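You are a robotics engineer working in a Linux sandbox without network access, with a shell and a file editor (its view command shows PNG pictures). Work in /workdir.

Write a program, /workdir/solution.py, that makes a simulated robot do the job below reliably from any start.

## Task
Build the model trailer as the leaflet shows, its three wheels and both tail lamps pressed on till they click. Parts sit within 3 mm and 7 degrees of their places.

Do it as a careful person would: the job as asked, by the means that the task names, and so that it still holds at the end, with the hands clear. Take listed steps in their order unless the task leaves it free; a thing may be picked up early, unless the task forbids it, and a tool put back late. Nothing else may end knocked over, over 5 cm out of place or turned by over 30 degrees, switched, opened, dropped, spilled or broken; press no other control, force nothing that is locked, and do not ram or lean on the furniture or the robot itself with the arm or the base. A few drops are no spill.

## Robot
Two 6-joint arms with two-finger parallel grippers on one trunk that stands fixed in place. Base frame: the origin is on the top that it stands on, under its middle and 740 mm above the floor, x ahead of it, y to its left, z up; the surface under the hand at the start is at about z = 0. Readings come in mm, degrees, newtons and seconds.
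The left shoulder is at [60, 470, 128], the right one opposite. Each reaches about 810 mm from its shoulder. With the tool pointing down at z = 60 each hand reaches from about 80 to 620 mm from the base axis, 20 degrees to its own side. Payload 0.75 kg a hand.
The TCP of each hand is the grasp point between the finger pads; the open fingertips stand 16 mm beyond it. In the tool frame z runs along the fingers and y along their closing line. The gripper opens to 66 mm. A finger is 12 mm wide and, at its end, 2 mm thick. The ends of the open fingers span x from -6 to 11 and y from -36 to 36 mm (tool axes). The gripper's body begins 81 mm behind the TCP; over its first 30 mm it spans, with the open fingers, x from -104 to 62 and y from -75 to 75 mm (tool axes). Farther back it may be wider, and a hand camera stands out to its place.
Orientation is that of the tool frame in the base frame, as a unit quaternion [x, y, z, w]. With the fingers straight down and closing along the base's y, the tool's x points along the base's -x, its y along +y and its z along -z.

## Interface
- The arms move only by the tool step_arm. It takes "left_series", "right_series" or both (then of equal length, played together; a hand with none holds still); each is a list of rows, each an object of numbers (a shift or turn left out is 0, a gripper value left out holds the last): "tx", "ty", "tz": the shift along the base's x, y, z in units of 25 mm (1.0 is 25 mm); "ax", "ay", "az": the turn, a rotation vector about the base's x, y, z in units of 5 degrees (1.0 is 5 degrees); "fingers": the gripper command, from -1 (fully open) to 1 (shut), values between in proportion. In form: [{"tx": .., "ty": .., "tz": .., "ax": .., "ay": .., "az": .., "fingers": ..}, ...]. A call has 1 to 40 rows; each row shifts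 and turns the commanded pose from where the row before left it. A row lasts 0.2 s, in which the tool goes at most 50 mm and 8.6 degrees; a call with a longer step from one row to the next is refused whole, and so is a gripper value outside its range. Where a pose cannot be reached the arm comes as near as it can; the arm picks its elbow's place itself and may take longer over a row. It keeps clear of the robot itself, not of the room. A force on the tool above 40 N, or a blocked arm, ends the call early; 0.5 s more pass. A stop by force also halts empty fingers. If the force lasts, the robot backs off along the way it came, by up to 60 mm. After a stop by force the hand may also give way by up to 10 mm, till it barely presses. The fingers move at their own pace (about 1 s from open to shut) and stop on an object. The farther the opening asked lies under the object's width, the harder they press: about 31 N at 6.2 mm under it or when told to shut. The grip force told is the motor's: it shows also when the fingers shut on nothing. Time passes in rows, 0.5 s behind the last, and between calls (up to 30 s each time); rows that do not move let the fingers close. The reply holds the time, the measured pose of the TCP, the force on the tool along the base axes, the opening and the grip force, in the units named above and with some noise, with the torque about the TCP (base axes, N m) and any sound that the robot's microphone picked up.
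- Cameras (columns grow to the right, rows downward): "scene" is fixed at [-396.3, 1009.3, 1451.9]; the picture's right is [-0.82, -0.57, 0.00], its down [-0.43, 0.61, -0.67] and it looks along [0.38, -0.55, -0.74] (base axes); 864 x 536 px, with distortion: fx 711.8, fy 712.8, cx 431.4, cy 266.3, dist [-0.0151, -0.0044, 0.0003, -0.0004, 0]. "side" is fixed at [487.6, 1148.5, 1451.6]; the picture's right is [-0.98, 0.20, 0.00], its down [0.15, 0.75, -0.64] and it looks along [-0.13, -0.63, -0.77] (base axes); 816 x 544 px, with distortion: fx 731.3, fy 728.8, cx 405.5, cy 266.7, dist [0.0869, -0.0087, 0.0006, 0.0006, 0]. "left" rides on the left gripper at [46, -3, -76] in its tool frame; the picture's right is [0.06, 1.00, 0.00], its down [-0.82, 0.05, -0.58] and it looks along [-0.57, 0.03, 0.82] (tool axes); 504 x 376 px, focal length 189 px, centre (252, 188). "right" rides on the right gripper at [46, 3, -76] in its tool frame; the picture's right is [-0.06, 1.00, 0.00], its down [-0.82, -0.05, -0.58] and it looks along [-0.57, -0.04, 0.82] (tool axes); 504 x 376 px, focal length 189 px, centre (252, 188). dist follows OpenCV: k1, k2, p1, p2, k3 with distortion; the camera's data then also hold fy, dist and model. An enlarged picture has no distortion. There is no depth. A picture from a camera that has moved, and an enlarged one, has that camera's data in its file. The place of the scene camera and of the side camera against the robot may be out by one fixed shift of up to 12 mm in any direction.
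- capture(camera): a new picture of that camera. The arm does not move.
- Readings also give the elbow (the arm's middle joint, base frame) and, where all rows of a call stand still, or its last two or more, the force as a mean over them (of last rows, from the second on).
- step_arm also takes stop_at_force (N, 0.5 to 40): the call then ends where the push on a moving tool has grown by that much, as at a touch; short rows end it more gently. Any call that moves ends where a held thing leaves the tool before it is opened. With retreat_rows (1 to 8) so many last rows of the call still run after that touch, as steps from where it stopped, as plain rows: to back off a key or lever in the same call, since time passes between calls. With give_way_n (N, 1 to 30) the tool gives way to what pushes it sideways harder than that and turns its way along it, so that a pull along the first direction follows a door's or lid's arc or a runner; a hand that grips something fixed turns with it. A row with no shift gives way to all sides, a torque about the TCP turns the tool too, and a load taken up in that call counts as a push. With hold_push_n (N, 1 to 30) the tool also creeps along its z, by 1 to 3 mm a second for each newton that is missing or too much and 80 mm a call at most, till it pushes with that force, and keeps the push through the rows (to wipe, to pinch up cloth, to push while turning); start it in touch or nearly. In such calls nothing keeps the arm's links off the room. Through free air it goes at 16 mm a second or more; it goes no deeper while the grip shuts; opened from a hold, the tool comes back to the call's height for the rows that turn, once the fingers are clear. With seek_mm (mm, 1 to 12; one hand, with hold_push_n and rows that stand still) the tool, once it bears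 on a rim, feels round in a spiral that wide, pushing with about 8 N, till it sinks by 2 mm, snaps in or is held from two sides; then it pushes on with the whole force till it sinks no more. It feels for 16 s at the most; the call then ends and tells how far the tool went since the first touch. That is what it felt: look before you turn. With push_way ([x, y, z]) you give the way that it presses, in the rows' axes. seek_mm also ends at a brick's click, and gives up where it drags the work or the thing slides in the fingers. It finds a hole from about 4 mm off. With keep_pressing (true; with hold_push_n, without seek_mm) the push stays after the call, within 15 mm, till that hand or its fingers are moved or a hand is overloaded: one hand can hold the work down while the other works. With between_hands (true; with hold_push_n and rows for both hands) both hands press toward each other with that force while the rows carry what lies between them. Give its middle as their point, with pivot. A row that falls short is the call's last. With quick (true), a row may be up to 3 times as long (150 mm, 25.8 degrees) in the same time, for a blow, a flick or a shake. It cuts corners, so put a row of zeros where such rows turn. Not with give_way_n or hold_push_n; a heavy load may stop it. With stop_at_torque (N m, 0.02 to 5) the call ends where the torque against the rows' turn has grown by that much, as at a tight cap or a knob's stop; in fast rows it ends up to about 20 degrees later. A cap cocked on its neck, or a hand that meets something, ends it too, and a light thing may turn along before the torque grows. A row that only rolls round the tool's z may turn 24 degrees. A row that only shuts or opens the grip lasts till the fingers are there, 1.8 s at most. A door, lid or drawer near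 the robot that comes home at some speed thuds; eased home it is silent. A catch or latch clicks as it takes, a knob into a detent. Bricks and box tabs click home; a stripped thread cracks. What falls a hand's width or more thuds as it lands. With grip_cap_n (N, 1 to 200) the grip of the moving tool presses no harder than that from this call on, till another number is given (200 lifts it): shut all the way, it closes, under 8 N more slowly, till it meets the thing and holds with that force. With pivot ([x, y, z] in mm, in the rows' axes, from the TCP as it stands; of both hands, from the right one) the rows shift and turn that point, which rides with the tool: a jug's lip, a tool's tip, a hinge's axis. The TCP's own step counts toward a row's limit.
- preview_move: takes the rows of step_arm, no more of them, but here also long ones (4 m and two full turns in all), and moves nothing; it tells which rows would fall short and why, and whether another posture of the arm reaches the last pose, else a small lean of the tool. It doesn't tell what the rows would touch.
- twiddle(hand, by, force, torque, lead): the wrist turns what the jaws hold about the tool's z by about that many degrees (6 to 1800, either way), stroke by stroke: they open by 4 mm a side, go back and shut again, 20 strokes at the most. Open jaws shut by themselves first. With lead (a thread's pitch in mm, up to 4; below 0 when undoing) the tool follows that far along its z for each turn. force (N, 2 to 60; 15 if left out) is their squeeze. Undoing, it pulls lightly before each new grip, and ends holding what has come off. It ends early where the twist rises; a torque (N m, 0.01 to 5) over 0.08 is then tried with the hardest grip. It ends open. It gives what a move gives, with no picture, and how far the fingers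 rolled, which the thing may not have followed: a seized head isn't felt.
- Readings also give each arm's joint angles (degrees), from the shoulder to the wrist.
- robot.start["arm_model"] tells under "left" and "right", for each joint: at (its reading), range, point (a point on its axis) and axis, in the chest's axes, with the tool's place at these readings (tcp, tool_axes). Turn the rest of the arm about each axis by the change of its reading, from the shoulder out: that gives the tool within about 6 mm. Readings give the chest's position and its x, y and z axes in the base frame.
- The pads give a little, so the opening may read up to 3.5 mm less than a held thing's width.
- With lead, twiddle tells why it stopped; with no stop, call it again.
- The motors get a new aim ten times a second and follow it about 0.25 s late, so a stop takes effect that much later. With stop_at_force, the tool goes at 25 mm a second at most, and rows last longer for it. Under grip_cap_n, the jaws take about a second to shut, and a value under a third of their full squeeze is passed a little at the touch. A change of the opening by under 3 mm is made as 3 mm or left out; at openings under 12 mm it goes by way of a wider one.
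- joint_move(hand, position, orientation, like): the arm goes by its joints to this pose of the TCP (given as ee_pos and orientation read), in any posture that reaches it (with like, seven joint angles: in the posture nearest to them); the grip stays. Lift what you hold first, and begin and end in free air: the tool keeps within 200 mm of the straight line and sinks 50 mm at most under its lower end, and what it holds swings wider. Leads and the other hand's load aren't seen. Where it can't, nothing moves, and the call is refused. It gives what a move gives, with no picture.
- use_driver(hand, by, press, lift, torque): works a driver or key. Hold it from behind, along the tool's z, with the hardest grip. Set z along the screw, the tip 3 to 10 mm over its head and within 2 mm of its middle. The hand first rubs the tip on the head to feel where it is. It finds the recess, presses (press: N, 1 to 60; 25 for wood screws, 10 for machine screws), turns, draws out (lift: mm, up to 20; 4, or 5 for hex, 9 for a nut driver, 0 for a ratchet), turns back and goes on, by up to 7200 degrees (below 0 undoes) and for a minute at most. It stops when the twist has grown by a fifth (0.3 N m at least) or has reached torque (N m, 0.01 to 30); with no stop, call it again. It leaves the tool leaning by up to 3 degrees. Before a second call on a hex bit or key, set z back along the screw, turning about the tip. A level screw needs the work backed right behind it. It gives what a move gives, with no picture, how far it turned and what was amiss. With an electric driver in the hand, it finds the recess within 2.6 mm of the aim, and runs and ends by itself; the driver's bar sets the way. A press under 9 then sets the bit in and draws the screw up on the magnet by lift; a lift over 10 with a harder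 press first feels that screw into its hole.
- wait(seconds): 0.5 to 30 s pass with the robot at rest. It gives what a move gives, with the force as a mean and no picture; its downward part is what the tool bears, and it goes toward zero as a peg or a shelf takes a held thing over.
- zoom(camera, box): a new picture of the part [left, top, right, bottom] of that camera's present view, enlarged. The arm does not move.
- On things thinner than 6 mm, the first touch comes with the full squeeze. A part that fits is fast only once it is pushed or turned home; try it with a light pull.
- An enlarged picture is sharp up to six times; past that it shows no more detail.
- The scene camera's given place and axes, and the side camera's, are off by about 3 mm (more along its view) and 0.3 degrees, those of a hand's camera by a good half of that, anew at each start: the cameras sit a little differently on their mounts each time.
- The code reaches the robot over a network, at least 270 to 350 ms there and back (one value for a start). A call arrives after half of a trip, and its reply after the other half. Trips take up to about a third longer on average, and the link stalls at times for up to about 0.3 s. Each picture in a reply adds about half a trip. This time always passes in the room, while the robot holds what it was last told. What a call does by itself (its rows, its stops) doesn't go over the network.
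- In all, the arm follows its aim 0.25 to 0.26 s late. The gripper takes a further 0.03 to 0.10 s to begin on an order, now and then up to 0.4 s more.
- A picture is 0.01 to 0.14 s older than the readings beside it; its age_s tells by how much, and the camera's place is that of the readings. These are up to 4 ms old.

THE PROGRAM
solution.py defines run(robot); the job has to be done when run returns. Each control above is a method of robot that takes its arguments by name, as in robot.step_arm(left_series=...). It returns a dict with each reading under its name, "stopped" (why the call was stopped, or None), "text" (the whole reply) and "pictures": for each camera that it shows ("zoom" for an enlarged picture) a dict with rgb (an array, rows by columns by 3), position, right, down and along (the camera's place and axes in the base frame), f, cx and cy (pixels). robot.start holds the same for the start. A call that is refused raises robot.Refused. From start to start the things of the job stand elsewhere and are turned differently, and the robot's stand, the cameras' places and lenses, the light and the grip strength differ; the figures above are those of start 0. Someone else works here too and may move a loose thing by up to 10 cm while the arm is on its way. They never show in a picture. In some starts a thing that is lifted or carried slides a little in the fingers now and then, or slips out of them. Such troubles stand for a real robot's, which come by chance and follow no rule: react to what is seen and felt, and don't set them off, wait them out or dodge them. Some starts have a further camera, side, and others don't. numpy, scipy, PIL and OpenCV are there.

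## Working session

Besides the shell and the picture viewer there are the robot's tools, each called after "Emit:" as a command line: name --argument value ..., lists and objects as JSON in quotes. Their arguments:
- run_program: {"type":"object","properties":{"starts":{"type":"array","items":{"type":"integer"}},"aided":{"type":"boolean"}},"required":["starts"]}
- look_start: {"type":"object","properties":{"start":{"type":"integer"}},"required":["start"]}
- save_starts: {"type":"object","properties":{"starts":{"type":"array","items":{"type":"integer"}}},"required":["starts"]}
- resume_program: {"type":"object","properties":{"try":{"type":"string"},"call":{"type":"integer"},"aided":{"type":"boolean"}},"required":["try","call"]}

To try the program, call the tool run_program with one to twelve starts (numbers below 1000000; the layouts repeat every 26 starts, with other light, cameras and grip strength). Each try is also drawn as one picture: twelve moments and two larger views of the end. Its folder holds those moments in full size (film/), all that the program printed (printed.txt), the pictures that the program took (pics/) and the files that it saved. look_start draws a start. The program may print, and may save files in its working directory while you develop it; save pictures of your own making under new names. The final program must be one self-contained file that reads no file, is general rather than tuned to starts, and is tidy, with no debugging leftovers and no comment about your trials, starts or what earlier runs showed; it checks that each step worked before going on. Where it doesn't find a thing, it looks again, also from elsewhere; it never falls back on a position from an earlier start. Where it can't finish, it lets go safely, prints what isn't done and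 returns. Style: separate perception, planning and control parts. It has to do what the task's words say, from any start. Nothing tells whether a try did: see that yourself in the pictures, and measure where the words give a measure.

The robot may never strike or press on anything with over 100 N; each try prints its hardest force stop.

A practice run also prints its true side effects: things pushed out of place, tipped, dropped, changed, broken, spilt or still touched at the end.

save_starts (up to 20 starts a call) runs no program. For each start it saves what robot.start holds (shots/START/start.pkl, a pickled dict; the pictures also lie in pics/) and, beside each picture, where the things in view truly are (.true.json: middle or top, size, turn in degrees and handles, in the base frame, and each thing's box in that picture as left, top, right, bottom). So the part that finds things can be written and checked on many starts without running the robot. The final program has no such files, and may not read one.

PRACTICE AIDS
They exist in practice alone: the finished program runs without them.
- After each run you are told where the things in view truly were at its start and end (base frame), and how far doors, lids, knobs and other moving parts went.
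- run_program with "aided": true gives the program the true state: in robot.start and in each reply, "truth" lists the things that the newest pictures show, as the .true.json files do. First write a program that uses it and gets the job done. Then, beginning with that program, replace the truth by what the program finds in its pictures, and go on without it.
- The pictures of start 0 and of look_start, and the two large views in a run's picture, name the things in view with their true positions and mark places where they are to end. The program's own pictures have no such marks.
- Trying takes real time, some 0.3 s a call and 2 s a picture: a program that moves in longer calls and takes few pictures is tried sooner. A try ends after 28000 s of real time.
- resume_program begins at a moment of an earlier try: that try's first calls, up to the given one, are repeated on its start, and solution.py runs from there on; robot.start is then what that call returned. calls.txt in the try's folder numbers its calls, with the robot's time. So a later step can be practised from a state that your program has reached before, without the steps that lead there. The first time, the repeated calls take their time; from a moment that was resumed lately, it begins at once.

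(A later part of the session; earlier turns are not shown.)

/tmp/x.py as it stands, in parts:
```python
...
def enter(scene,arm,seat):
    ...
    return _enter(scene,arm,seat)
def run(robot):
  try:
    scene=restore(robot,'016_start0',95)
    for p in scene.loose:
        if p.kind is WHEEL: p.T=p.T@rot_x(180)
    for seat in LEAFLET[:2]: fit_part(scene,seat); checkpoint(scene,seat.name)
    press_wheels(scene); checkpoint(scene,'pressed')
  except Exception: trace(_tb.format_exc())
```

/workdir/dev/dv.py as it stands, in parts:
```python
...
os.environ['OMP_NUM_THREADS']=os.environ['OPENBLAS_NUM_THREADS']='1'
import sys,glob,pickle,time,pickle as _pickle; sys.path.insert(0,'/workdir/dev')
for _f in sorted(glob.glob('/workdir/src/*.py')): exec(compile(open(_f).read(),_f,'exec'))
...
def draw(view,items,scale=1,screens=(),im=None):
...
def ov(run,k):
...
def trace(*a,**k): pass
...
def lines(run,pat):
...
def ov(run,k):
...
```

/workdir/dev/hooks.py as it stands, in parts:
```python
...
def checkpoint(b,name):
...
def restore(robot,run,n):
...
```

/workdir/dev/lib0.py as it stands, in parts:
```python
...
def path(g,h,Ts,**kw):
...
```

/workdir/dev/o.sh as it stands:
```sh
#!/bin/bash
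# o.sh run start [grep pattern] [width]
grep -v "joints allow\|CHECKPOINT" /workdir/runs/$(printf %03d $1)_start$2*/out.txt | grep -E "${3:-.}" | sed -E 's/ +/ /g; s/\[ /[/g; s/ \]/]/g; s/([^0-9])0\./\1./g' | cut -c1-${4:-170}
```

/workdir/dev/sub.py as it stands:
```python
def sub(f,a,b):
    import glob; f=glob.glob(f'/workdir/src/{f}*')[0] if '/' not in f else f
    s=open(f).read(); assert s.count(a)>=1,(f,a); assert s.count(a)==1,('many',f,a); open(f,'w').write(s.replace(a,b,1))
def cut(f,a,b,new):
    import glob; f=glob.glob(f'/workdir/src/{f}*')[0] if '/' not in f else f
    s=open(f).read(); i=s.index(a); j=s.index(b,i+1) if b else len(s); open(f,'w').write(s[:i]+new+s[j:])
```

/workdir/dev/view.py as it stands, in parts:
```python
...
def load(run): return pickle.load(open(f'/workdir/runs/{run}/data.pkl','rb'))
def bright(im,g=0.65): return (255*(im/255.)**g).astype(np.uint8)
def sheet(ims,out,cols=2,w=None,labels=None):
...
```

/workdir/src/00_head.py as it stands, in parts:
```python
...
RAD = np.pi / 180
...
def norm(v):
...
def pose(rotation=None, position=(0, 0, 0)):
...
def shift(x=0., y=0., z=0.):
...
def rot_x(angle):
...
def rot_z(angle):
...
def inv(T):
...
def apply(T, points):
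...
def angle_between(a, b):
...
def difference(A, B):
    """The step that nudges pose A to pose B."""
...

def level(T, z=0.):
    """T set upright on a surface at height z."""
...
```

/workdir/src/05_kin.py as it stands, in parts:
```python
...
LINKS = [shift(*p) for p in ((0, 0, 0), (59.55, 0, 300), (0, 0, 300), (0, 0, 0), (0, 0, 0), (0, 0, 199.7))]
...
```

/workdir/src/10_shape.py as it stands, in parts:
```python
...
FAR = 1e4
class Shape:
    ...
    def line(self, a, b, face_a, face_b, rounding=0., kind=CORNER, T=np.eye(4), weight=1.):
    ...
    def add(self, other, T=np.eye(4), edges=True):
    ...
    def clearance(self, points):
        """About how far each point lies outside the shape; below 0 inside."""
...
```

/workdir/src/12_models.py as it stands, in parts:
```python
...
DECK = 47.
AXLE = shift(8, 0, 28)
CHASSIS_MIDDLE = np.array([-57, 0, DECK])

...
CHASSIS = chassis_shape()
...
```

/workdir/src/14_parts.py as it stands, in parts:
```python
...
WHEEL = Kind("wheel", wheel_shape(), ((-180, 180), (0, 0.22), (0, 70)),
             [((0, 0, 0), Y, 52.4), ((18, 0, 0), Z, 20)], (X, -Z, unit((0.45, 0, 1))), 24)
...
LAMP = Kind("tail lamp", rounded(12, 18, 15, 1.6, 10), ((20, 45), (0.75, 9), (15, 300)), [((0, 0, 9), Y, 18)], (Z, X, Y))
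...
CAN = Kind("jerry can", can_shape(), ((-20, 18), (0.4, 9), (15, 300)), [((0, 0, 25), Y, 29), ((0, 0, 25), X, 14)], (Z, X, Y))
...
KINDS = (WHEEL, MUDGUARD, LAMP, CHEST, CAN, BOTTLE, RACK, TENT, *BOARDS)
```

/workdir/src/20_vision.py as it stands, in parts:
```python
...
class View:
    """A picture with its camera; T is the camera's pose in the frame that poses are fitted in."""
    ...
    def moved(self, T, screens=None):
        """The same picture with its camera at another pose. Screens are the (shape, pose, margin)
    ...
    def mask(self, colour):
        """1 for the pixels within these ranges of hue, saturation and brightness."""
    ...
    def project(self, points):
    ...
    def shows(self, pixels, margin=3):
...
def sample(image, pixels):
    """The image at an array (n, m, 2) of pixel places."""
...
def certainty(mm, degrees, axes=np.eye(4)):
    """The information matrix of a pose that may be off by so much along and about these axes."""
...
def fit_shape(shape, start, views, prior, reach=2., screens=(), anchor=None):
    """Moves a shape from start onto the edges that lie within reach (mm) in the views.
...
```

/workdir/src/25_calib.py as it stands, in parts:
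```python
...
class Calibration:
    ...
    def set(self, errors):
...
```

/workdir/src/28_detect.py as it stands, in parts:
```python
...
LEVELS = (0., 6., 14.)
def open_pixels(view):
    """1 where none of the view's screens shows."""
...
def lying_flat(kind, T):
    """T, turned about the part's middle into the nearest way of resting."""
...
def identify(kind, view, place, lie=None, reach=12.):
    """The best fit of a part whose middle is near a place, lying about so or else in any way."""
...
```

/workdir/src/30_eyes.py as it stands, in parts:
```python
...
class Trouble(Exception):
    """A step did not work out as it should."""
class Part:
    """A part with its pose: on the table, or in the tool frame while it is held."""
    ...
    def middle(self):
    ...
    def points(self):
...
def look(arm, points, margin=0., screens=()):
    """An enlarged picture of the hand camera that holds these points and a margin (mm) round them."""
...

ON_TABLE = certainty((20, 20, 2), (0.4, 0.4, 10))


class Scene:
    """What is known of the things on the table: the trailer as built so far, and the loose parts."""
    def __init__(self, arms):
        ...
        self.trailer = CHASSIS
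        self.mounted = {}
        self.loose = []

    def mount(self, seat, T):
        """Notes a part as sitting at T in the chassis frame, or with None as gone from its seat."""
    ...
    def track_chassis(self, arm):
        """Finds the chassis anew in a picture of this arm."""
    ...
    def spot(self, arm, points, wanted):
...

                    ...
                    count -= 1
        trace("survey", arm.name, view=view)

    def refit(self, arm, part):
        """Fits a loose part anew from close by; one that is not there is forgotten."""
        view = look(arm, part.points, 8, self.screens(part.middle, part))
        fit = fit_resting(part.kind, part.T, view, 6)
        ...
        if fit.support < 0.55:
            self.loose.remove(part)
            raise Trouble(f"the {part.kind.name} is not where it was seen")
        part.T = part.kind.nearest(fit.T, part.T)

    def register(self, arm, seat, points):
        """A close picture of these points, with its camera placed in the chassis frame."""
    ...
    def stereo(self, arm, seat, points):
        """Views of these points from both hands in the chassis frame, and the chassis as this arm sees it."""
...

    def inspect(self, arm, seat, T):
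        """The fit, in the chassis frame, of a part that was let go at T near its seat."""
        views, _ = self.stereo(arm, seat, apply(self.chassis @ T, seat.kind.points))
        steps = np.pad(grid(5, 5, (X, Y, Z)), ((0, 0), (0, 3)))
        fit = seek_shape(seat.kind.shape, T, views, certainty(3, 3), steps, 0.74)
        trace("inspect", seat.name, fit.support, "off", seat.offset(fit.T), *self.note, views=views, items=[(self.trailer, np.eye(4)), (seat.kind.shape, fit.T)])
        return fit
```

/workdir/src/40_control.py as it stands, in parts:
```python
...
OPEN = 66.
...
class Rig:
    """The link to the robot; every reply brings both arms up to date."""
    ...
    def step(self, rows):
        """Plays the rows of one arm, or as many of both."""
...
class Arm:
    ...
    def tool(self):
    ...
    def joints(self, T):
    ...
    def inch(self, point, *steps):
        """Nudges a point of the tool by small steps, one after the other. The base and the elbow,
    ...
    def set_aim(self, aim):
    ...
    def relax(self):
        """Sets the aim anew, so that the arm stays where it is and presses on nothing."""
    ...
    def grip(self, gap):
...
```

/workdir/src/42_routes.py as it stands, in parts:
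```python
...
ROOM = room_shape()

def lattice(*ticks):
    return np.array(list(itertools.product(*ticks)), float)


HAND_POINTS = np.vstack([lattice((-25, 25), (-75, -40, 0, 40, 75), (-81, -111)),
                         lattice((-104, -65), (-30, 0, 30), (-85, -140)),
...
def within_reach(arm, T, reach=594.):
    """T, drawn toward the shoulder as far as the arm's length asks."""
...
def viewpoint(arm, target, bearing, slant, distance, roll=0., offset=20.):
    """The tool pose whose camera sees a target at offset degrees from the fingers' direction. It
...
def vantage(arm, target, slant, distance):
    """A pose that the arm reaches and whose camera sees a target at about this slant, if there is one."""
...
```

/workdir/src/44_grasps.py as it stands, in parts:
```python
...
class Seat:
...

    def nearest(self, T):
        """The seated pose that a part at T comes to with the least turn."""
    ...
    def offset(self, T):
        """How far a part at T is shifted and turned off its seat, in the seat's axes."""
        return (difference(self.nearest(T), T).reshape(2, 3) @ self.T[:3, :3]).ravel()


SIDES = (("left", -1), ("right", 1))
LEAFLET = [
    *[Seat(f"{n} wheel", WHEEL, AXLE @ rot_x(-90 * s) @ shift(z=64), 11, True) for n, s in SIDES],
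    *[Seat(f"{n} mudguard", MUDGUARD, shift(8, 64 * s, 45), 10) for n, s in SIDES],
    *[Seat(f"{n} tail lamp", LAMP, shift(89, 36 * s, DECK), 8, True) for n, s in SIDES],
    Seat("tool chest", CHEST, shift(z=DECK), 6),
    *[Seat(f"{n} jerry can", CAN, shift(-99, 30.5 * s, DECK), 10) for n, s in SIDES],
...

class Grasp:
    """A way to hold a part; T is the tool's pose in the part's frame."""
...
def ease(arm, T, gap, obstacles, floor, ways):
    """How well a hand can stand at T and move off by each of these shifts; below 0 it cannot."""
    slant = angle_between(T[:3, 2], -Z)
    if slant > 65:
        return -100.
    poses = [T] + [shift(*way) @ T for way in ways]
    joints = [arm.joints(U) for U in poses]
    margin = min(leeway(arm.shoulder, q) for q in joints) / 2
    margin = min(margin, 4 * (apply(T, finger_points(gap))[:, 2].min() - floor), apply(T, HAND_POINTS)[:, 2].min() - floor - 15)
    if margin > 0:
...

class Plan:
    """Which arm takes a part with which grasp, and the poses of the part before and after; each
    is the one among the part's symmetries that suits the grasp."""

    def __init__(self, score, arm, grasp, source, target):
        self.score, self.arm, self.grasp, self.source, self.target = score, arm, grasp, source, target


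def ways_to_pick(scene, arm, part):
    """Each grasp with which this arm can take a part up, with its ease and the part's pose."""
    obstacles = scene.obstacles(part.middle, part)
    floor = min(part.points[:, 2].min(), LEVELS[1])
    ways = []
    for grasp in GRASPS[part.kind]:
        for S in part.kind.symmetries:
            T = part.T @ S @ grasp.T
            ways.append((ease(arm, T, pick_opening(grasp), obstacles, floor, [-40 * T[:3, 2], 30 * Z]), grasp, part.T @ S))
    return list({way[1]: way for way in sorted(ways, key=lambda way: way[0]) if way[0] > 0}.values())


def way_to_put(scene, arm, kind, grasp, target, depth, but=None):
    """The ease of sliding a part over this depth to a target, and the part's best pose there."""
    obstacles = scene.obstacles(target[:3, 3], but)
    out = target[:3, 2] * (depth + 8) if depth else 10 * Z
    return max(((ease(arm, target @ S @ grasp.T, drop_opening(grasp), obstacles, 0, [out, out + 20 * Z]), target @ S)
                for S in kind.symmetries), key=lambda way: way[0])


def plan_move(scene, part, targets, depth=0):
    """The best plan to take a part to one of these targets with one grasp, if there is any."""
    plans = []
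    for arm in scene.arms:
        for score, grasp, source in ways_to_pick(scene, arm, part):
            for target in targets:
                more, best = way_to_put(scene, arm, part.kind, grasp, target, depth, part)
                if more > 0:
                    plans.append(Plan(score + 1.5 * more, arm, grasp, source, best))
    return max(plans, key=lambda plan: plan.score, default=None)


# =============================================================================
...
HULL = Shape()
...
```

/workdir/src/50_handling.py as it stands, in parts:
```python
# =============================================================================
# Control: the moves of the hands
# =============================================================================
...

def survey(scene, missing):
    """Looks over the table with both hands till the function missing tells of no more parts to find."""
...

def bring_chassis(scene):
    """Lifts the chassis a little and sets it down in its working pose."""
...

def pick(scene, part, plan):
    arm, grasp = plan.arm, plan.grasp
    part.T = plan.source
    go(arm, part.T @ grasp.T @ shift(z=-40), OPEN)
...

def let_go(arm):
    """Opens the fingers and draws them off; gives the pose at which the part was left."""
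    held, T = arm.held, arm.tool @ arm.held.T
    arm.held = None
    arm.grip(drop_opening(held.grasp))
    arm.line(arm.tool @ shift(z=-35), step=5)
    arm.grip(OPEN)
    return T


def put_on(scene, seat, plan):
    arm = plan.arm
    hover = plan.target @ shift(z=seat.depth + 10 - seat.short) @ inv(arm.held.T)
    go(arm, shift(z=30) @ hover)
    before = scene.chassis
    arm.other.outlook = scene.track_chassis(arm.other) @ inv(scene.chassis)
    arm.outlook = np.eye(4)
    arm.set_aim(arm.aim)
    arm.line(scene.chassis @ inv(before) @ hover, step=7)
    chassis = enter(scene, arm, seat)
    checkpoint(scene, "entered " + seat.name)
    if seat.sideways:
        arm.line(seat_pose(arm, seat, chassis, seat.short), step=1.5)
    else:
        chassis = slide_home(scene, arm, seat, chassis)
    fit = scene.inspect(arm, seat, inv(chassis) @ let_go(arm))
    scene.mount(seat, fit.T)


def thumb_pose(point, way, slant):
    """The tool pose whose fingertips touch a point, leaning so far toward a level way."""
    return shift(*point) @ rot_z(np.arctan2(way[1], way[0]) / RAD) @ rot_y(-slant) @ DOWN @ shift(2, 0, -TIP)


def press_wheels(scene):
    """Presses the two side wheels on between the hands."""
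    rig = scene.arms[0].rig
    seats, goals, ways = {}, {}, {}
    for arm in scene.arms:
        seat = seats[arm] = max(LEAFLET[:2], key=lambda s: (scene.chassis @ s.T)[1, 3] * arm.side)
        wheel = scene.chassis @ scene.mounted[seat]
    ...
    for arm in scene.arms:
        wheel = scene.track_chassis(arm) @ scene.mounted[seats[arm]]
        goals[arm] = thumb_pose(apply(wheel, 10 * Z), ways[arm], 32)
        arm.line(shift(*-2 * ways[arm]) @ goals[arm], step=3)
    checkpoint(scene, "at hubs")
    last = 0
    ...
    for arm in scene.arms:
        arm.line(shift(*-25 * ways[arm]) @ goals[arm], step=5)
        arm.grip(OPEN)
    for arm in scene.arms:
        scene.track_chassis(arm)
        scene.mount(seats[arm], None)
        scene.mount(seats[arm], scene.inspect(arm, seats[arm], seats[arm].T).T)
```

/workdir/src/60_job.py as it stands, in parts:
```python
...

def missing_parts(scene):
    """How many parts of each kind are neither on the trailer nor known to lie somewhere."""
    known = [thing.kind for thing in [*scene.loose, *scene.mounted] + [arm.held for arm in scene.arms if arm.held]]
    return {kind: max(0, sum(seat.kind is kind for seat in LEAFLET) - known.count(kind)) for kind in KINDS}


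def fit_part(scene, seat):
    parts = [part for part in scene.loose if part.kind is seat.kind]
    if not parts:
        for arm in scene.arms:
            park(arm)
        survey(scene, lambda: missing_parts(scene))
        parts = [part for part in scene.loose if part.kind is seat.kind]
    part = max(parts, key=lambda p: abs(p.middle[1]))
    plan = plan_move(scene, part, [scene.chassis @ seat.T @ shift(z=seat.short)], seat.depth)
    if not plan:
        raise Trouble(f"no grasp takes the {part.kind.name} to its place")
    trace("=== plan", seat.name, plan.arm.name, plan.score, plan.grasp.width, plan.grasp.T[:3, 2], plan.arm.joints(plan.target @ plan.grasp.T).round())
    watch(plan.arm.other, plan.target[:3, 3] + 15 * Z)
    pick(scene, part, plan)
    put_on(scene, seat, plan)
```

View /tmp/v.png

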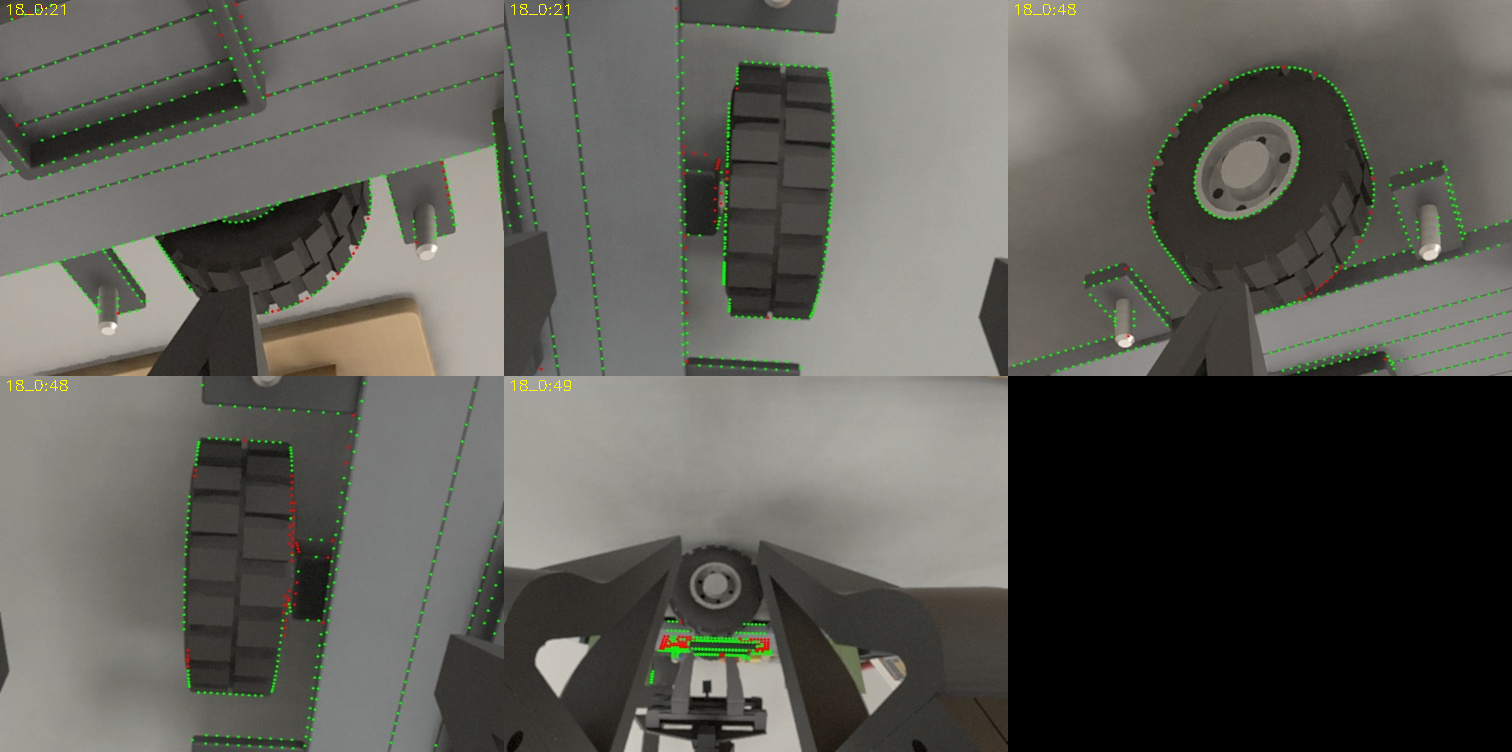

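```bash
cd /workdir && cat > /tmp/e.py <<'E'
import sys; sys.path.insert(0,'/workdir/dev')
from sub import *
# ---- perception
sub('30','''ON_TABLE = certainty((20, 20, 2), (0.4, 0.4, 10))
''','''ON_TABLE = certainty((20, 20, 2), (0.4, 0.4, 10))
TABLE_CELLS = lattice(range(70, 500, 10), range(-320, 321, 10), (0,))
TABLE_GREY = (-180, 180), (0, 0.2), (45, 300)
''')
sub('30','''        self.mounted = {}
        self.loose = []
''','''        self.mounted, self.clicked = {}, set()
        self.loose, self.last_places = [], []
        self.bareness = np.zeros(len(TABLE_CELLS))
''')
sub('30','''        trace("survey", arm.name, view=view)
''','''        trace("survey", arm.name, view=view)
        pixels = view.project(TABLE_CELLS)[None]
        seen = view.shows(pixels) * sample(open_pixels(view.moved(view.T, view.screens + known())), pixels)
        self.bareness += (seen * (2 * sample(view.mask(TABLE_GREY), pixels) - 1))[0]
''')
sub('30','''            self.loose.remove(part)
            raise''','''            self.loose.remove(part)
            self.last_places.append(part.middle)
            raise''')
sub('30','''    def register(''','''    def locate(self, arm, seat):
        """The pose of the part in a seat as this arm sees it, without a view of the chassis."""
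        T = self.chassis @ self.mounted[seat]
        view = look(arm, apply(T, seat.kind.points), 8, [(CHASSIS, self.chassis, 0.)])
        fit = fit_shape(seat.kind.shape, T, [view], certainty(3, 0.5), 5)
        trace("locate", seat.name, fit.support, difference(T, fit.T), view=view, items=[(seat.kind.shape, fit.T)])
        if fit.support < 0.5:
            raise Trouble(f"the {seat.name} is not where it was left")
        return fit.T

    def register(''')
sub('30','''        views, _ = self.stereo(arm, seat, apply(self.chassis @ T, seat.kind.points))
''','''        self.mount(seat, None)
        try:
            views, _ = self.stereo(arm, seat, apply(self.chassis @ T, seat.kind.points))
        finally:
            self.mount(seat, T)
''')
sub('30','''    def inspect(self, arm, seat, T):
        """The fit, in the chassis frame, of a part that was let go at T near its seat."""
''','''    def inspect(self, arm, seat):
        """Measures how the part in a seat sits; one that is not there is forgotten."""
        T = self.mounted[seat]
''')
sub('30','''(seat.kind.shape, fit.T)])
        return fit
''','''(seat.kind.shape, fit.T)])
        self.mount(seat, fit.T if fit.support > 0.45 else None)
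        if seat not in self.mounted:
            self.last_places.append(apply(self.chassis, T[:3, 3]))
            raise Trouble(f"the {seat.name} is not in its place")
''')
cut('42','def lattice','HAND_POINTS','')
sub('00','def level(','''def lattice(*ticks):
    return np.array(list(itertools.product(*ticks)), float)


def level(''')
# ---- planning
sub('44','''        return (difference(self.nearest(T), T).reshape(2, 3) @ self.T[:3, :3]).ravel()
''','''        return (difference(self.nearest(T), T).reshape(2, 3) @ self.T[:3, :3]).ravel()

    def holds(self, T, out=0.):
        """Whether a part at T sits well within what the task allows, or only so much farther out."""
        off = self.offset(T)
        return np.hypot(norm(off[:2]), max(0, off[2] - out)) < 2.2 and norm(off[3:]) < 5.5 + out
''')
cut('44','class Plan:','''# =============================================================================
# Planning: bringing''','''class Plan:
    """Which arm takes which part with which grasp, and the poses of the part before and after;
    each is the one among the part's symmetries that suits the grasp."""

    def __init__(self, score, part, arm, grasp, source, target):
        self.score, self.part, self.arm, self.grasp, self.source, self.target = score, part, arm, grasp, source, target


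def best_way(arm, kind, grasp, place, *terms):
    """The ease of a grasp on a part at a place, and the pose among its symmetries that gives it."""
    return max(((ease(arm, place @ S @ grasp.T, *terms), place @ S) for S in kind.symmetries), key=lambda way: way[0])


def way_to_pick(scene, arm, part, grasp):
    floor = min(part.points[:, 2].min(), LEVELS[1])
    return best_way(arm, part.kind, grasp, part.T, pick_opening(grasp), scene.obstacles(part.middle, part), floor, [30 * Z])


def way_to_put(scene, arm, part, grasp, target, depth=0):
    """The ease of sliding a part over this depth to a target, and the part's best pose there."""
    out = target[:3, 2] * (depth + 8) if depth else 10 * Z
    obstacles = scene.obstacles(target[:3, 3], part)
    return best_way(arm, part.kind, grasp, target, drop_opening(grasp), obstacles, 0, [out, out + 20 * Z])


def all_ways(way, scene, part, *terms):
    """What the function way tells for each arm and grasp that will do."""
    ways = {(arm, grasp): way(scene, arm, part, grasp, *terms) for arm in scene.arms for grasp in GRASPS[part.kind]}
    return {hold: way for hold, way in ways.items() if way[0] > 0}


def joined(part, picks, puts):
    """The best plan that picks and puts a part with one arm and one grasp, if there is any."""
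    plans = [Plan(picks[hold][0] + 1.5 * puts[hold][0], part, *hold, picks[hold][1], puts[hold][1])
             for hold in picks if hold in puts]
    return max(plans, key=lambda plan: plan.score, default=None)


def free_spot(scene, arm, part):
    """The place on the bare table where this arm has most room to set a part down."""
    taken = [TABLE_CELLS[scene.bareness < 0], [(FAR, 0, 0)]] + [p.points for p in scene.loose if p is not part]
    cells = lattice(range(130, 431, 10), range(-220, 221, 10), (0,))
    room = np.min([cdist(cells[:, :2], np.vstack(taken)[:, :2]).min(1), ROOM.clearance(cells + 5 * Z) - 30,
                   HULL.clearance(apply(inv(scene.chassis), cells)) - 15], 0)
    stretch = np.linalg.norm((cells - arm.shoulder)[:, :2], axis=1)
    return cells[np.argmax(np.minimum(room, part.kind.radius + 40) - 0.05 * np.abs(stretch - 360) - np.maximum(stretch - 520, 0))]


def resting_poses(scene, arm, part):
    spot = free_spot(scene, arm, part)
    return [shift(*spot) @ rot_z(yaw) @ shift(*-apply(rest, part.kind.middle)[:2]) @ rest
            for rest in part.kind.rests for yaw in range(0, 180 if abs(rest[2, 2]) > 0.95 else 360, 30)]


def plan_move(scene, seat):
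    """The plan that takes a loose part to this seat or else, with the fewest further moves, to the
    table, where it can be gripped anew. Gives the plan and whether it ends at the seat."""
    picks = {part: all_ways(way_to_pick, scene, part) for part in scene.loose if part.kind is seat.kind}
    part = max(picks, key=lambda p: len(picks[p]))
    stations = [(0, all_ways(way_to_put, scene, part, seat.target(scene.chassis), seat.depth))]
    rests = None
    for moves in range(4):
        plans = [(plan.score + onward, plan) for onward, puts in stations for p in picks if (plan := joined(p, picks[p], puts))]
        if plans:
            return max(plans, key=lambda p: p[0])[1], moves == 0
        if not picks[part] or not any(puts for _, puts in stations):
            break
        rests = rests or [all_ways(way_to_put, scene, part, T) for arm in scene.arms for T in resting_poses(scene, arm, part)]
        scores = [[plan.score + onward for onward, puts in stations if (plan := joined(part, ways, puts))] for ways in rests]
        stations = [(max(score), ways) for score, ways in zip(scores, rests) if score]
    raise Trouble(f"no grasp takes the {seat.name} to its place")


''')
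sub('44','''    def nearest(self, T):''','''    def target(self, chassis):
        """Where a hand lets go of the part."""
        return chassis @ self.T @ shift(z=self.short)

    def nearest(self, T):''')
sub('44','''    """How well a hand can stand at T and move off by each of these shifts; below 0 it cannot."""
    slant = angle_between(T[:3, 2], -Z)
    if slant > 65:
        return -100.
    poses = [T] + [shift(*way) @ T for way in ways]''','''    """How well a hand can stand at T, draw back, and move off by each of these shifts; below 0 it cannot."""
    slant = np.arccos(np.clip(-T[2, 2], -1, 1)) / RAD
    if slant > 65 or norm(apply(T, -LINKS[5][:3, 3]) - arm.shoulder) > 620:
        return -100.
    poses = [T, T @ shift(z=-40)] + [shift(*way) @ T for way in ways]''')
# ---- handling
cut('50','def survey(','def bring_chassis','''def survey(scene, kinds):
    """Looks over the table with both hands, first where parts were lost, till none of these kinds is missing."""
    views = [(arm, place * (1, 1, 0), slant) for place in scene.last_places[::-1] for slant in (5, 35)
             for arm in sorted(scene.arms, key=lambda a: norm(a.shoulder - place))]
    views += [(arm, apply(shift(*arm.shoulder[:2]) @ rot_z(-azimuth * arm.side), radius * X), slant)
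              for radius, azimuth, slant in SURVEY_VIEWS for arm in scene.arms[::-1]]
    for arm, target, slant in views:
        if not any(missing_parts(scene)[kind] for kind in kinds):
            scene.last_places = []
            return
        if norm(arm.other.tool[:2, 3] - target[:2]) < 350:
            park(arm.other)
        goal = vantage(arm, target, slant, 330)
        if goal is not None:
            go(arm, goal, OPEN)
            around = apply(pose(goal[:3, :3], target), lattice((-110, 110), (-200, 200), (0,)))
            scene.spot(arm, around, missing_parts(scene))


''')
sub('50','''def pick(scene, part, plan):
    arm, grasp = plan.arm, plan.grasp
''','''def pick(scene, plan):
    part, arm, grasp = plan.part, plan.arm, plan.grasp
''')
cut('50','def let_go','def thumb_pose','''def let_go(arm):
    """Opens the fingers a little, draws them off and opens them wide."""
    gap = drop_opening(arm.held.grasp) if arm.held else arm.gap + 5
    arm.held = None
    arm.grip(gap)
    arm.line(within_reach(arm, arm.tool @ shift(z=-42)), step=5)
    arm.grip(OPEN)


def set_down(scene, arm, target):
    """Sets the held part on the table at this pose."""
    goal = target @ inv(arm.held.T)
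    park(arm.other)
    go(arm, shift(z=25) @ goal)
    arm.line(shift(z=-1.5) @ goal, step=3)
    scene.loose.append(Part(arm.held.kind, target))
    let_go(arm)


def hover(scene, arm, seat):
    """Carries the held part to above its seat, even if the chassis is moved meanwhile."""
    held = arm.held
    for _ in range(3):
        planned = scene.chassis
        score, target = way_to_put(scene, arm, held, held.grasp, seat.target(planned), seat.depth)
        if score <= 0:
            break
        mouth = target @ shift(z=seat.depth + 7 - seat.short)
        lift = np.clip(TRAILER_TOP + 7 - apply(mouth, held.kind.points)[:, 2].min(), 10, 55)
        watch(arm.other, target[:3, 3] + 15 * Z)
        go(arm, within_reach(arm, shift(z=lift) @ mouth @ inv(held.T)))
        arm.set_aim(arm.aim)
        arm.outlook, arm.other.outlook = np.eye(4), scene.track_chassis(arm.other) @ inv(scene.chassis)
        if norm(difference(planned, scene.chassis)) < 8:
            return
    raise Trouble(f"the hand cannot bring the {seat.name} to its place")


def put_on(scene, arm, seat):
    hover(scene, arm, seat)
    clicks = arm.rig.clicks
    chassis = enter(scene, arm, seat)
    if seat.sideways:
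        arm.inch(nose_of(arm)[:3, 3], *wiggle(chassis @ seat.T, seat_offset(arm, seat, chassis)[2] - 2, 0.5, 0, 8))
    else:
        chassis = slide_home(scene, arm, seat, chassis)
    scene.mount(seat, inv(chassis) @ arm.tool @ arm.held.T)
    if arm.rig.clicks > clicks:
        scene.clicked.add(seat)
    let_go(arm)
    scene.inspect(arm, seat)


''')
sub('12','CHASSIS_MIDDLE =','TRAILER_TOP = 90.\nCHASSIS_MIDDLE =')
sub('50','''        wheel = scene.track_chassis(arm) @ scene.mounted[seats[arm]]
        goals[arm] = thumb_pose(apply(wheel, 10 * Z), ways[arm], 32)
        arm.line(shift(*-2 * ways[arm]) @ goals[arm], step=3)
''','''        goals[arm] = thumb_pose(apply(scene.locate(arm, seats[arm]), 10 * Z), ways[arm], 32)
        arm.line(shift(*-2 * ways[arm]) @ goals[arm], step=3)
''')
cut('50','''        arm.line(shift(*-25 * ways[arm])''',None,'''        arm.line(shift(*-25 * ways[arm]) @ goals[arm], step=5)
    for arm in scene.arms:
        watch(arm, apply(scene.chassis, DECK * Z))
    for arm in scene.arms:
        arm.outlook = scene.track_chassis(arm) @ inv(scene.chassis)
    for arm in scene.arms:
        scene.inspect(arm, seats[arm])
        scene.clicked.add(seats[arm])


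''')
cut('60','def missing_parts',None,'''def fit_part(scene, seat):
    """Takes a loose part to its seat, or else to where it can be gripped better."""
    off = difference(scene.chassis, WORK_POSE)
    if norm(off[:2]) > 30 or abs(off[5]) > 12:
        bring_chassis(scene)
    if not any(part.kind is seat.kind for part in scene.loose):
        survey(scene, [seat.kind])
    if not any(part.kind is seat.kind for part in scene.loose):
        raise Trouble(f"no {seat.kind.name} was found")
    plan, direct = plan_move(scene, seat)
    trace("=== plan", seat.name, plan.arm.name, direct, plan.score, plan.grasp.width, plan.grasp.T[:3, 2], plan.arm.joints(plan.target @ plan.grasp.T).round())
    if direct and plan.part.middle[1] * plan.arm.side > 150:
        watch(plan.arm.other, plan.target[:3, 3] + 15 * Z)
    else:
        park(plan.arm.other)
    pick(scene, plan)
    if direct:
        put_on(scene, plan.arm, seat)
    else:
        set_down(scene, plan.arm, plan.target)


def recover(scene):
    """Brings the hands clear after a step went wrong, and finds the chassis again."""
    for arm in scene.arms:
        arm.relax()
        if arm.held and arm.gap < arm.held.grasp.width / 3:
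            scene.last_places.append(arm.tool[:3, 3])
            arm.held = None
        if not arm.held and arm.tool[2, 3] < 130:
            let_go(arm)
    for arm in sorted(scene.arms, key=lambda a: bool(a.held)):
        park(arm)
    arm = min(scene.arms, key=lambda a: bool(a.held))
    go(arm, viewpoint(arm, apply(scene.chassis, CHASSIS_MIDDLE), 0, 35, 330), OPEN)
    scene.track_chassis(arm)


def put_away(scene, arm):
    """Sets down what a hand holds, the right way up if it can."""
    ways = [way_to_put(scene, arm, arm.held, arm.held.grasp, T) for T in resting_poses(scene, arm, arm.held)]
    set_down(scene, arm, max(ways, key=lambda way: way[0])[1])


def advance(scene, seat, failures):
    """Does the next thing that this seat needs."""
    holder = next((arm for arm in scene.arms if arm.held), None)
    if holder and holder.held.kind is seat.kind and failures % 2:
        put_on(scene, holder, seat)
    elif holder:
        put_away(scene, holder)
    elif seat not in scene.mounted:
        fit_part(scene, seat)
    elif seat.sideways and seat.holds(scene.mounted[seat], 7):
        twin = next((s for s in LEAFLET if s.sideways and s not in scene.mounted), None)
        fit_part(scene, twin) if twin else press_wheels(scene)
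    else:
        scene.loose.append(Part(seat.kind, scene.chassis @ scene.mounted[seat]))
        scene.mount(seat, None)


def is_done(scene, seat):
    return seat in scene.mounted and seat.holds(scene.mounted[seat]) and (seat in scene.clicked or not seat.clicks)


def persist(scene, step, done, limit=5):
    """Repeats a step, which is told how often it has failed, till it is done."""
    failures, shaken = 0, False
    for _ in range(3 * limit):
        try:
            if shaken:
                recover(scene)
            shaken = False
            if done() or failures >= limit:
                break
            step(failures)
        except Trouble as trouble:
            trace("TROUBLE", trouble)
            failures, shaken = failures + 1, True
    return done()


''')
sub('44','class Grasp:','''def missing_parts(scene):
    """How many parts of each kind are neither on the trailer nor known to be somewhere."""
    known = [thing.kind for thing in [*scene.loose, *scene.mounted] + [arm.held for arm in scene.arms if arm.held]]
    return {kind: max(0, sum(seat.kind is kind for seat in LEAFLET) - known.count(kind)) for kind in KINDS}


class Grasp:''')
open('/tmp/x.py','w').write('''def run(robot):
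  try:
    scene=Scene(Rig(robot).arms); calibrate_arms(scene); survey(scene,KINDS); trace('missing',{k.name:n for k,n in missing_parts(scene).items() if n}); checkpoint(scene,'surveyed')
    for seat in LEAFLET:
        ok=persist(scene,lambda n: advance(scene,seat,n),lambda: is_done(scene,seat) if seat.sideways else seat in scene.mounted,3); trace('DONE',seat.name,ok,is_done(scene,seat)); checkpoint(scene,seat.name)
    for arm in scene.arms: park(arm)
  except Exception: trace(_tb.format_exc())
''')
E
python /tmp/e.py; cat > /tmp/a.py <<'E'
exec(open('/workdir/dev/dv.py').read())
for s,n in ((3,88),):
    sc=restore(None,f'016_start{s}',n); sc.chassis=WORK_POSE; sc.bareness=np.zeros(len(TABLE_CELLS))
    for k,l in lines(f'016_start{s}','survey'):
        view=ov(f'016_start{s}',k)[0][0]; pixels=view.project(TABLE_CELLS)[None]
        sc.bareness+=(view.shows(pixels)*sample(open_pixels(view),pixels)*(2*sample(view.mask(TABLE_GREY),pixels)-1))[0]
    print('\n'.join(''.join('#' if b<0 else '.' if b>0 else ' ' for b in row) for row in sc.bareness.reshape(43,-1)[::3]))
    for p in sc.loose:
        if p.kind is WHEEL: p.T=p.T@rot_x(180)
    print([free_spot(sc,a,sc.loose[0]) for a in sc.arms])
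    for seat in LEAFLET:
        t=time.time()
        try: plan,direct=plan_move(sc,seat)
        except Trouble as e: print(e,[(p.T,len(all_ways(way_to_pick,sc,p))) for p in sc.loose if p.kind is seat.kind]); continue
        A,B=plan.source@plan.grasp.T,plan.target@plan.grasp.T
        print(s,seat.name,direct,plan.arm.name,round(plan.score,1),plan.grasp.width,'slant',round(angle_between(A[:3,2],-Z)),round(angle_between(B[:3,2],-Z)),plan.arm.joints(B).round(),round(time.time()-t,1))
        sc.loose.remove(plan.part); sc.mount(seat,seat.T)
E
python /tmp/a.py
```

```text
........................                    .....................
...................                             .................
.................                              ..................
......................                    .......................
.#.####....................          ......................##....
.......................     .... ...........................##...
#######..................   .................####################
#######...................    .. ............#....#####....######
#######......................      ..........####################
#######....................       ...........####################
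#######......................................####################
.######........................   ...........####################
#.#####......................        .......   ##################
#.#####..........................     .......####################
 .#####.........................    .........####################
[array([180., 170.,   0.]), array([ 180., -130.,    0.])]
3 left wheel True left 36.2 20 slant 0 0 [-67.  17. 101.  -0.  63. 114.] 6.8
3 right wheel True left 36.9 20 slant 0 0 [-72.  42.  58.  -0.  80. -71.] 5.2
3 left mudguard True left 38.5 24 slant 0 0 [-67.  17.  98.  -0.  66. -65.] 1.0
3 right mudguard True left 38.1 24 slant 0 0 [-72.  41.  57.  -0.  82. -71.] 0.9
3 left tail lamp True right 32.9 18 slant 8 8 [ 86.  40.  61. -11.  77.  90.] 1.1
3 right tail lamp True right 31.6 18 slant 21 15 [75. 29. 82. 11. 73. 73.] 1.0
3 tool chest True right 38.8 44 slant 0 0 [ 73.  38.  63.  -4.  77. -15.] 2.1
3 left jerry can True right 36.7 14 slant 15 15 [ 62.  42.  55.   4.  69. -27.] 1.5
no grasp takes the right jerry can to its place [(array([[   0.04,   -0.16,   -0.99,  213.97],
       [  -0.03,    0.99,   -0.16, -270.18],
       [   1.  ,    0.04,    0.04,   -3.2 ],
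       [   0.  ,    0.  ,    0.  ,    1.  ]]), 0)]
3 gas bottle True right 37.7 20 slant 8 8 [ 63.  41.  58.  -2.  73. -10.] 6.7
3 spare wheel True left 31.9 52.4 slant 54 38 [-41.  44.  62. -38.  80. -76.] 5.4
3 left side board True left 38.2 4 slant 0 0 [-67.  21.  91.  -0.  69. -66.] 0.7
3 right side board True left 38.1 4 slant 0 0 [-71.  37.  64.  -0.  80. -69.] 0.8
3 front end board True left 38.6 4 slant 0 0 [-62.  34.  68.  -0.  79.  30.] 0.9
no grasp takes the rear end board to its place [(array([[  0.01,  -1.  ,  -0.  , 479.54],
       [  1.  ,   0.01,   0.  , 173.19],
       [ -0.  ,  -0.  ,   1.  ,   6.32],
       [  0.  ,   0.  ,   0.  ,   1.  ]]), 0)]
3 roof rack True right 39.5 10 slant 0 0 [ 73.  37.  61.  -4.  81. -15.] 0.7
3 tent case True right 38.4 50 slant 0 0 [73. 36. 60. -4. 83. 75.] 0.9
```

```bash
cd /workdir && dev/o.sh 16 3 "jerry|lamp"; cat > /tmp/a.py <<'E'
exec(open('/workdir/dev/dv.py').read())
ims=[]
for s in range(20):
    st=pickle.load(open(f'/workdir/shots/{s}/start.pkl','rb')); v=View(st['pictures']['scene'])
    c=np.stack(np.meshgrid(np.arange(560,-560,-3.2),np.arange(720,60,-3.2)),-1)[...,::-1]; c=np.dstack([c,0*c[...,0]])
    im=bright(sample(v.rgb,v.project(c))).copy()
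    px=lambda x,y:(int((560-y)/3.2),int((720-x)/3.2))
    cv2.line(im,px(512,230),px(512,-280),(255,0,0),1); ims.append(im)
sheet(ims,'/tmp/w.png',5,labels=[str(i) for i in range(20)])
E
python /tmp/a.py
```

```text
#50 116s found tail lamp .93 [255.49 -487.48 13.54] [. . 1.] [ov19]
#51 116s found tail lamp .79 [193.83 -439.26 3.54] [-.11 -.04 .99] [ov20]
#53 116s found jerry can .87 [194.49 -273.35 -2.42] [1. .04 .04] [ov22]
#54 116s found jerry can .72 [260.46 -282.36 25.75] [. . 1.] [ov23]
```

View /tmp/w.png

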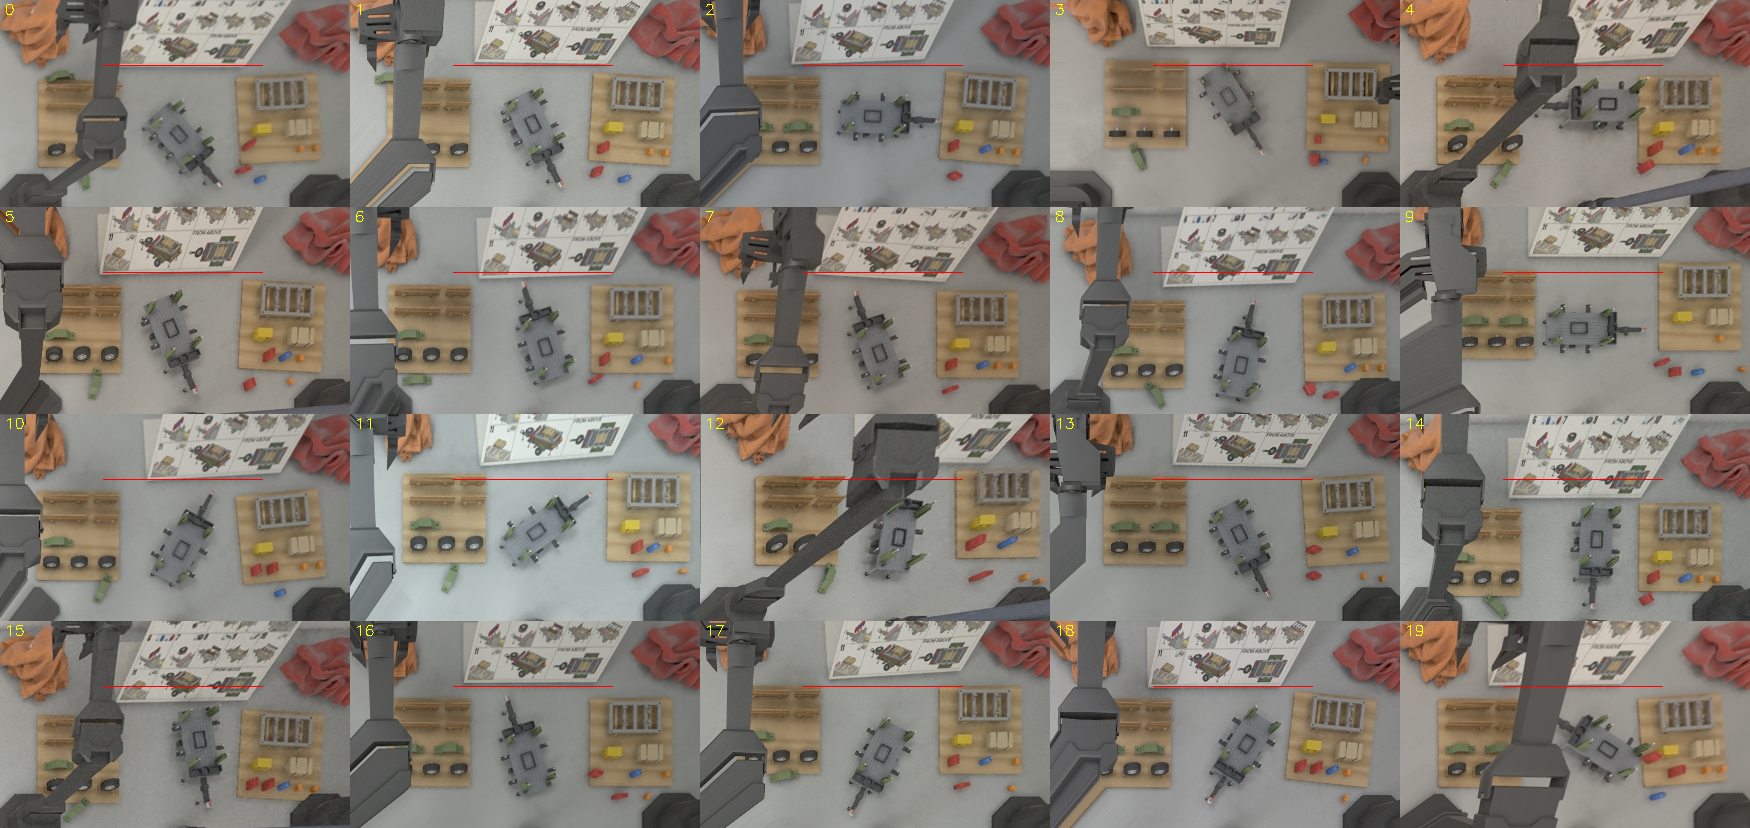

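```bash
cd /workdir && cat > /tmp/a.py <<'E'
exec(open('/workdir/dev/dv.py').read())
ims=[]
for k,kind in ((20,LAMP),(22,CAN)):
    V,P,d=ov('016_start3',k); view=V[0]; ims.append(draw(view,[(kind.shape,P[0])]))
    flat=lying_flat(kind,P[0]); sight=apply(flat,kind.middle)-view.T[:3,3]; bottom=apply(flat,kind.points)[:,2].min()
    for h in (-10,-5,0,6):
        f=fit_shape(kind.shape,shift(*sight*(h-bottom)/sight[2])@flat,[view],certainty((20,20,.4),(.1,.1,20)),2.5); print(k,h,round(f.support,2),apply(f.T,kind.middle))
        if h==0: ims.append(draw(view,[(kind.shape,f.T)]))
    f=identify(kind,view,apply(P[0],kind.middle)); print(f.support,apply(f.T,kind.middle))
sheet(ims,'/tmp/v.png',4,w=440)
E
python /tmp/a.py
```

```text
20 -10 0.5 [ 194.17 -440.89   -2.48]
20 -5 0.59 [ 193.81 -439.05    2.59]
20 0 0.6 [ 193.68 -437.33    7.43]
20 6 0.49 [ 193.59 -435.17   13.35]
0.900168495797027 [ 193.76 -438.93    4.39]
22 -10 0.97 [ 194.62 -273.21   -3.09]
22 -5 0.76 [ 194.47 -274.07    1.29]
22 0 0.65 [ 193.93 -275.57    6.9 ]
22 6 0.59 [ 195.07 -276.57   12.81]
0.9774902392982682 [ 194.61 -273.35   -2.37]
```

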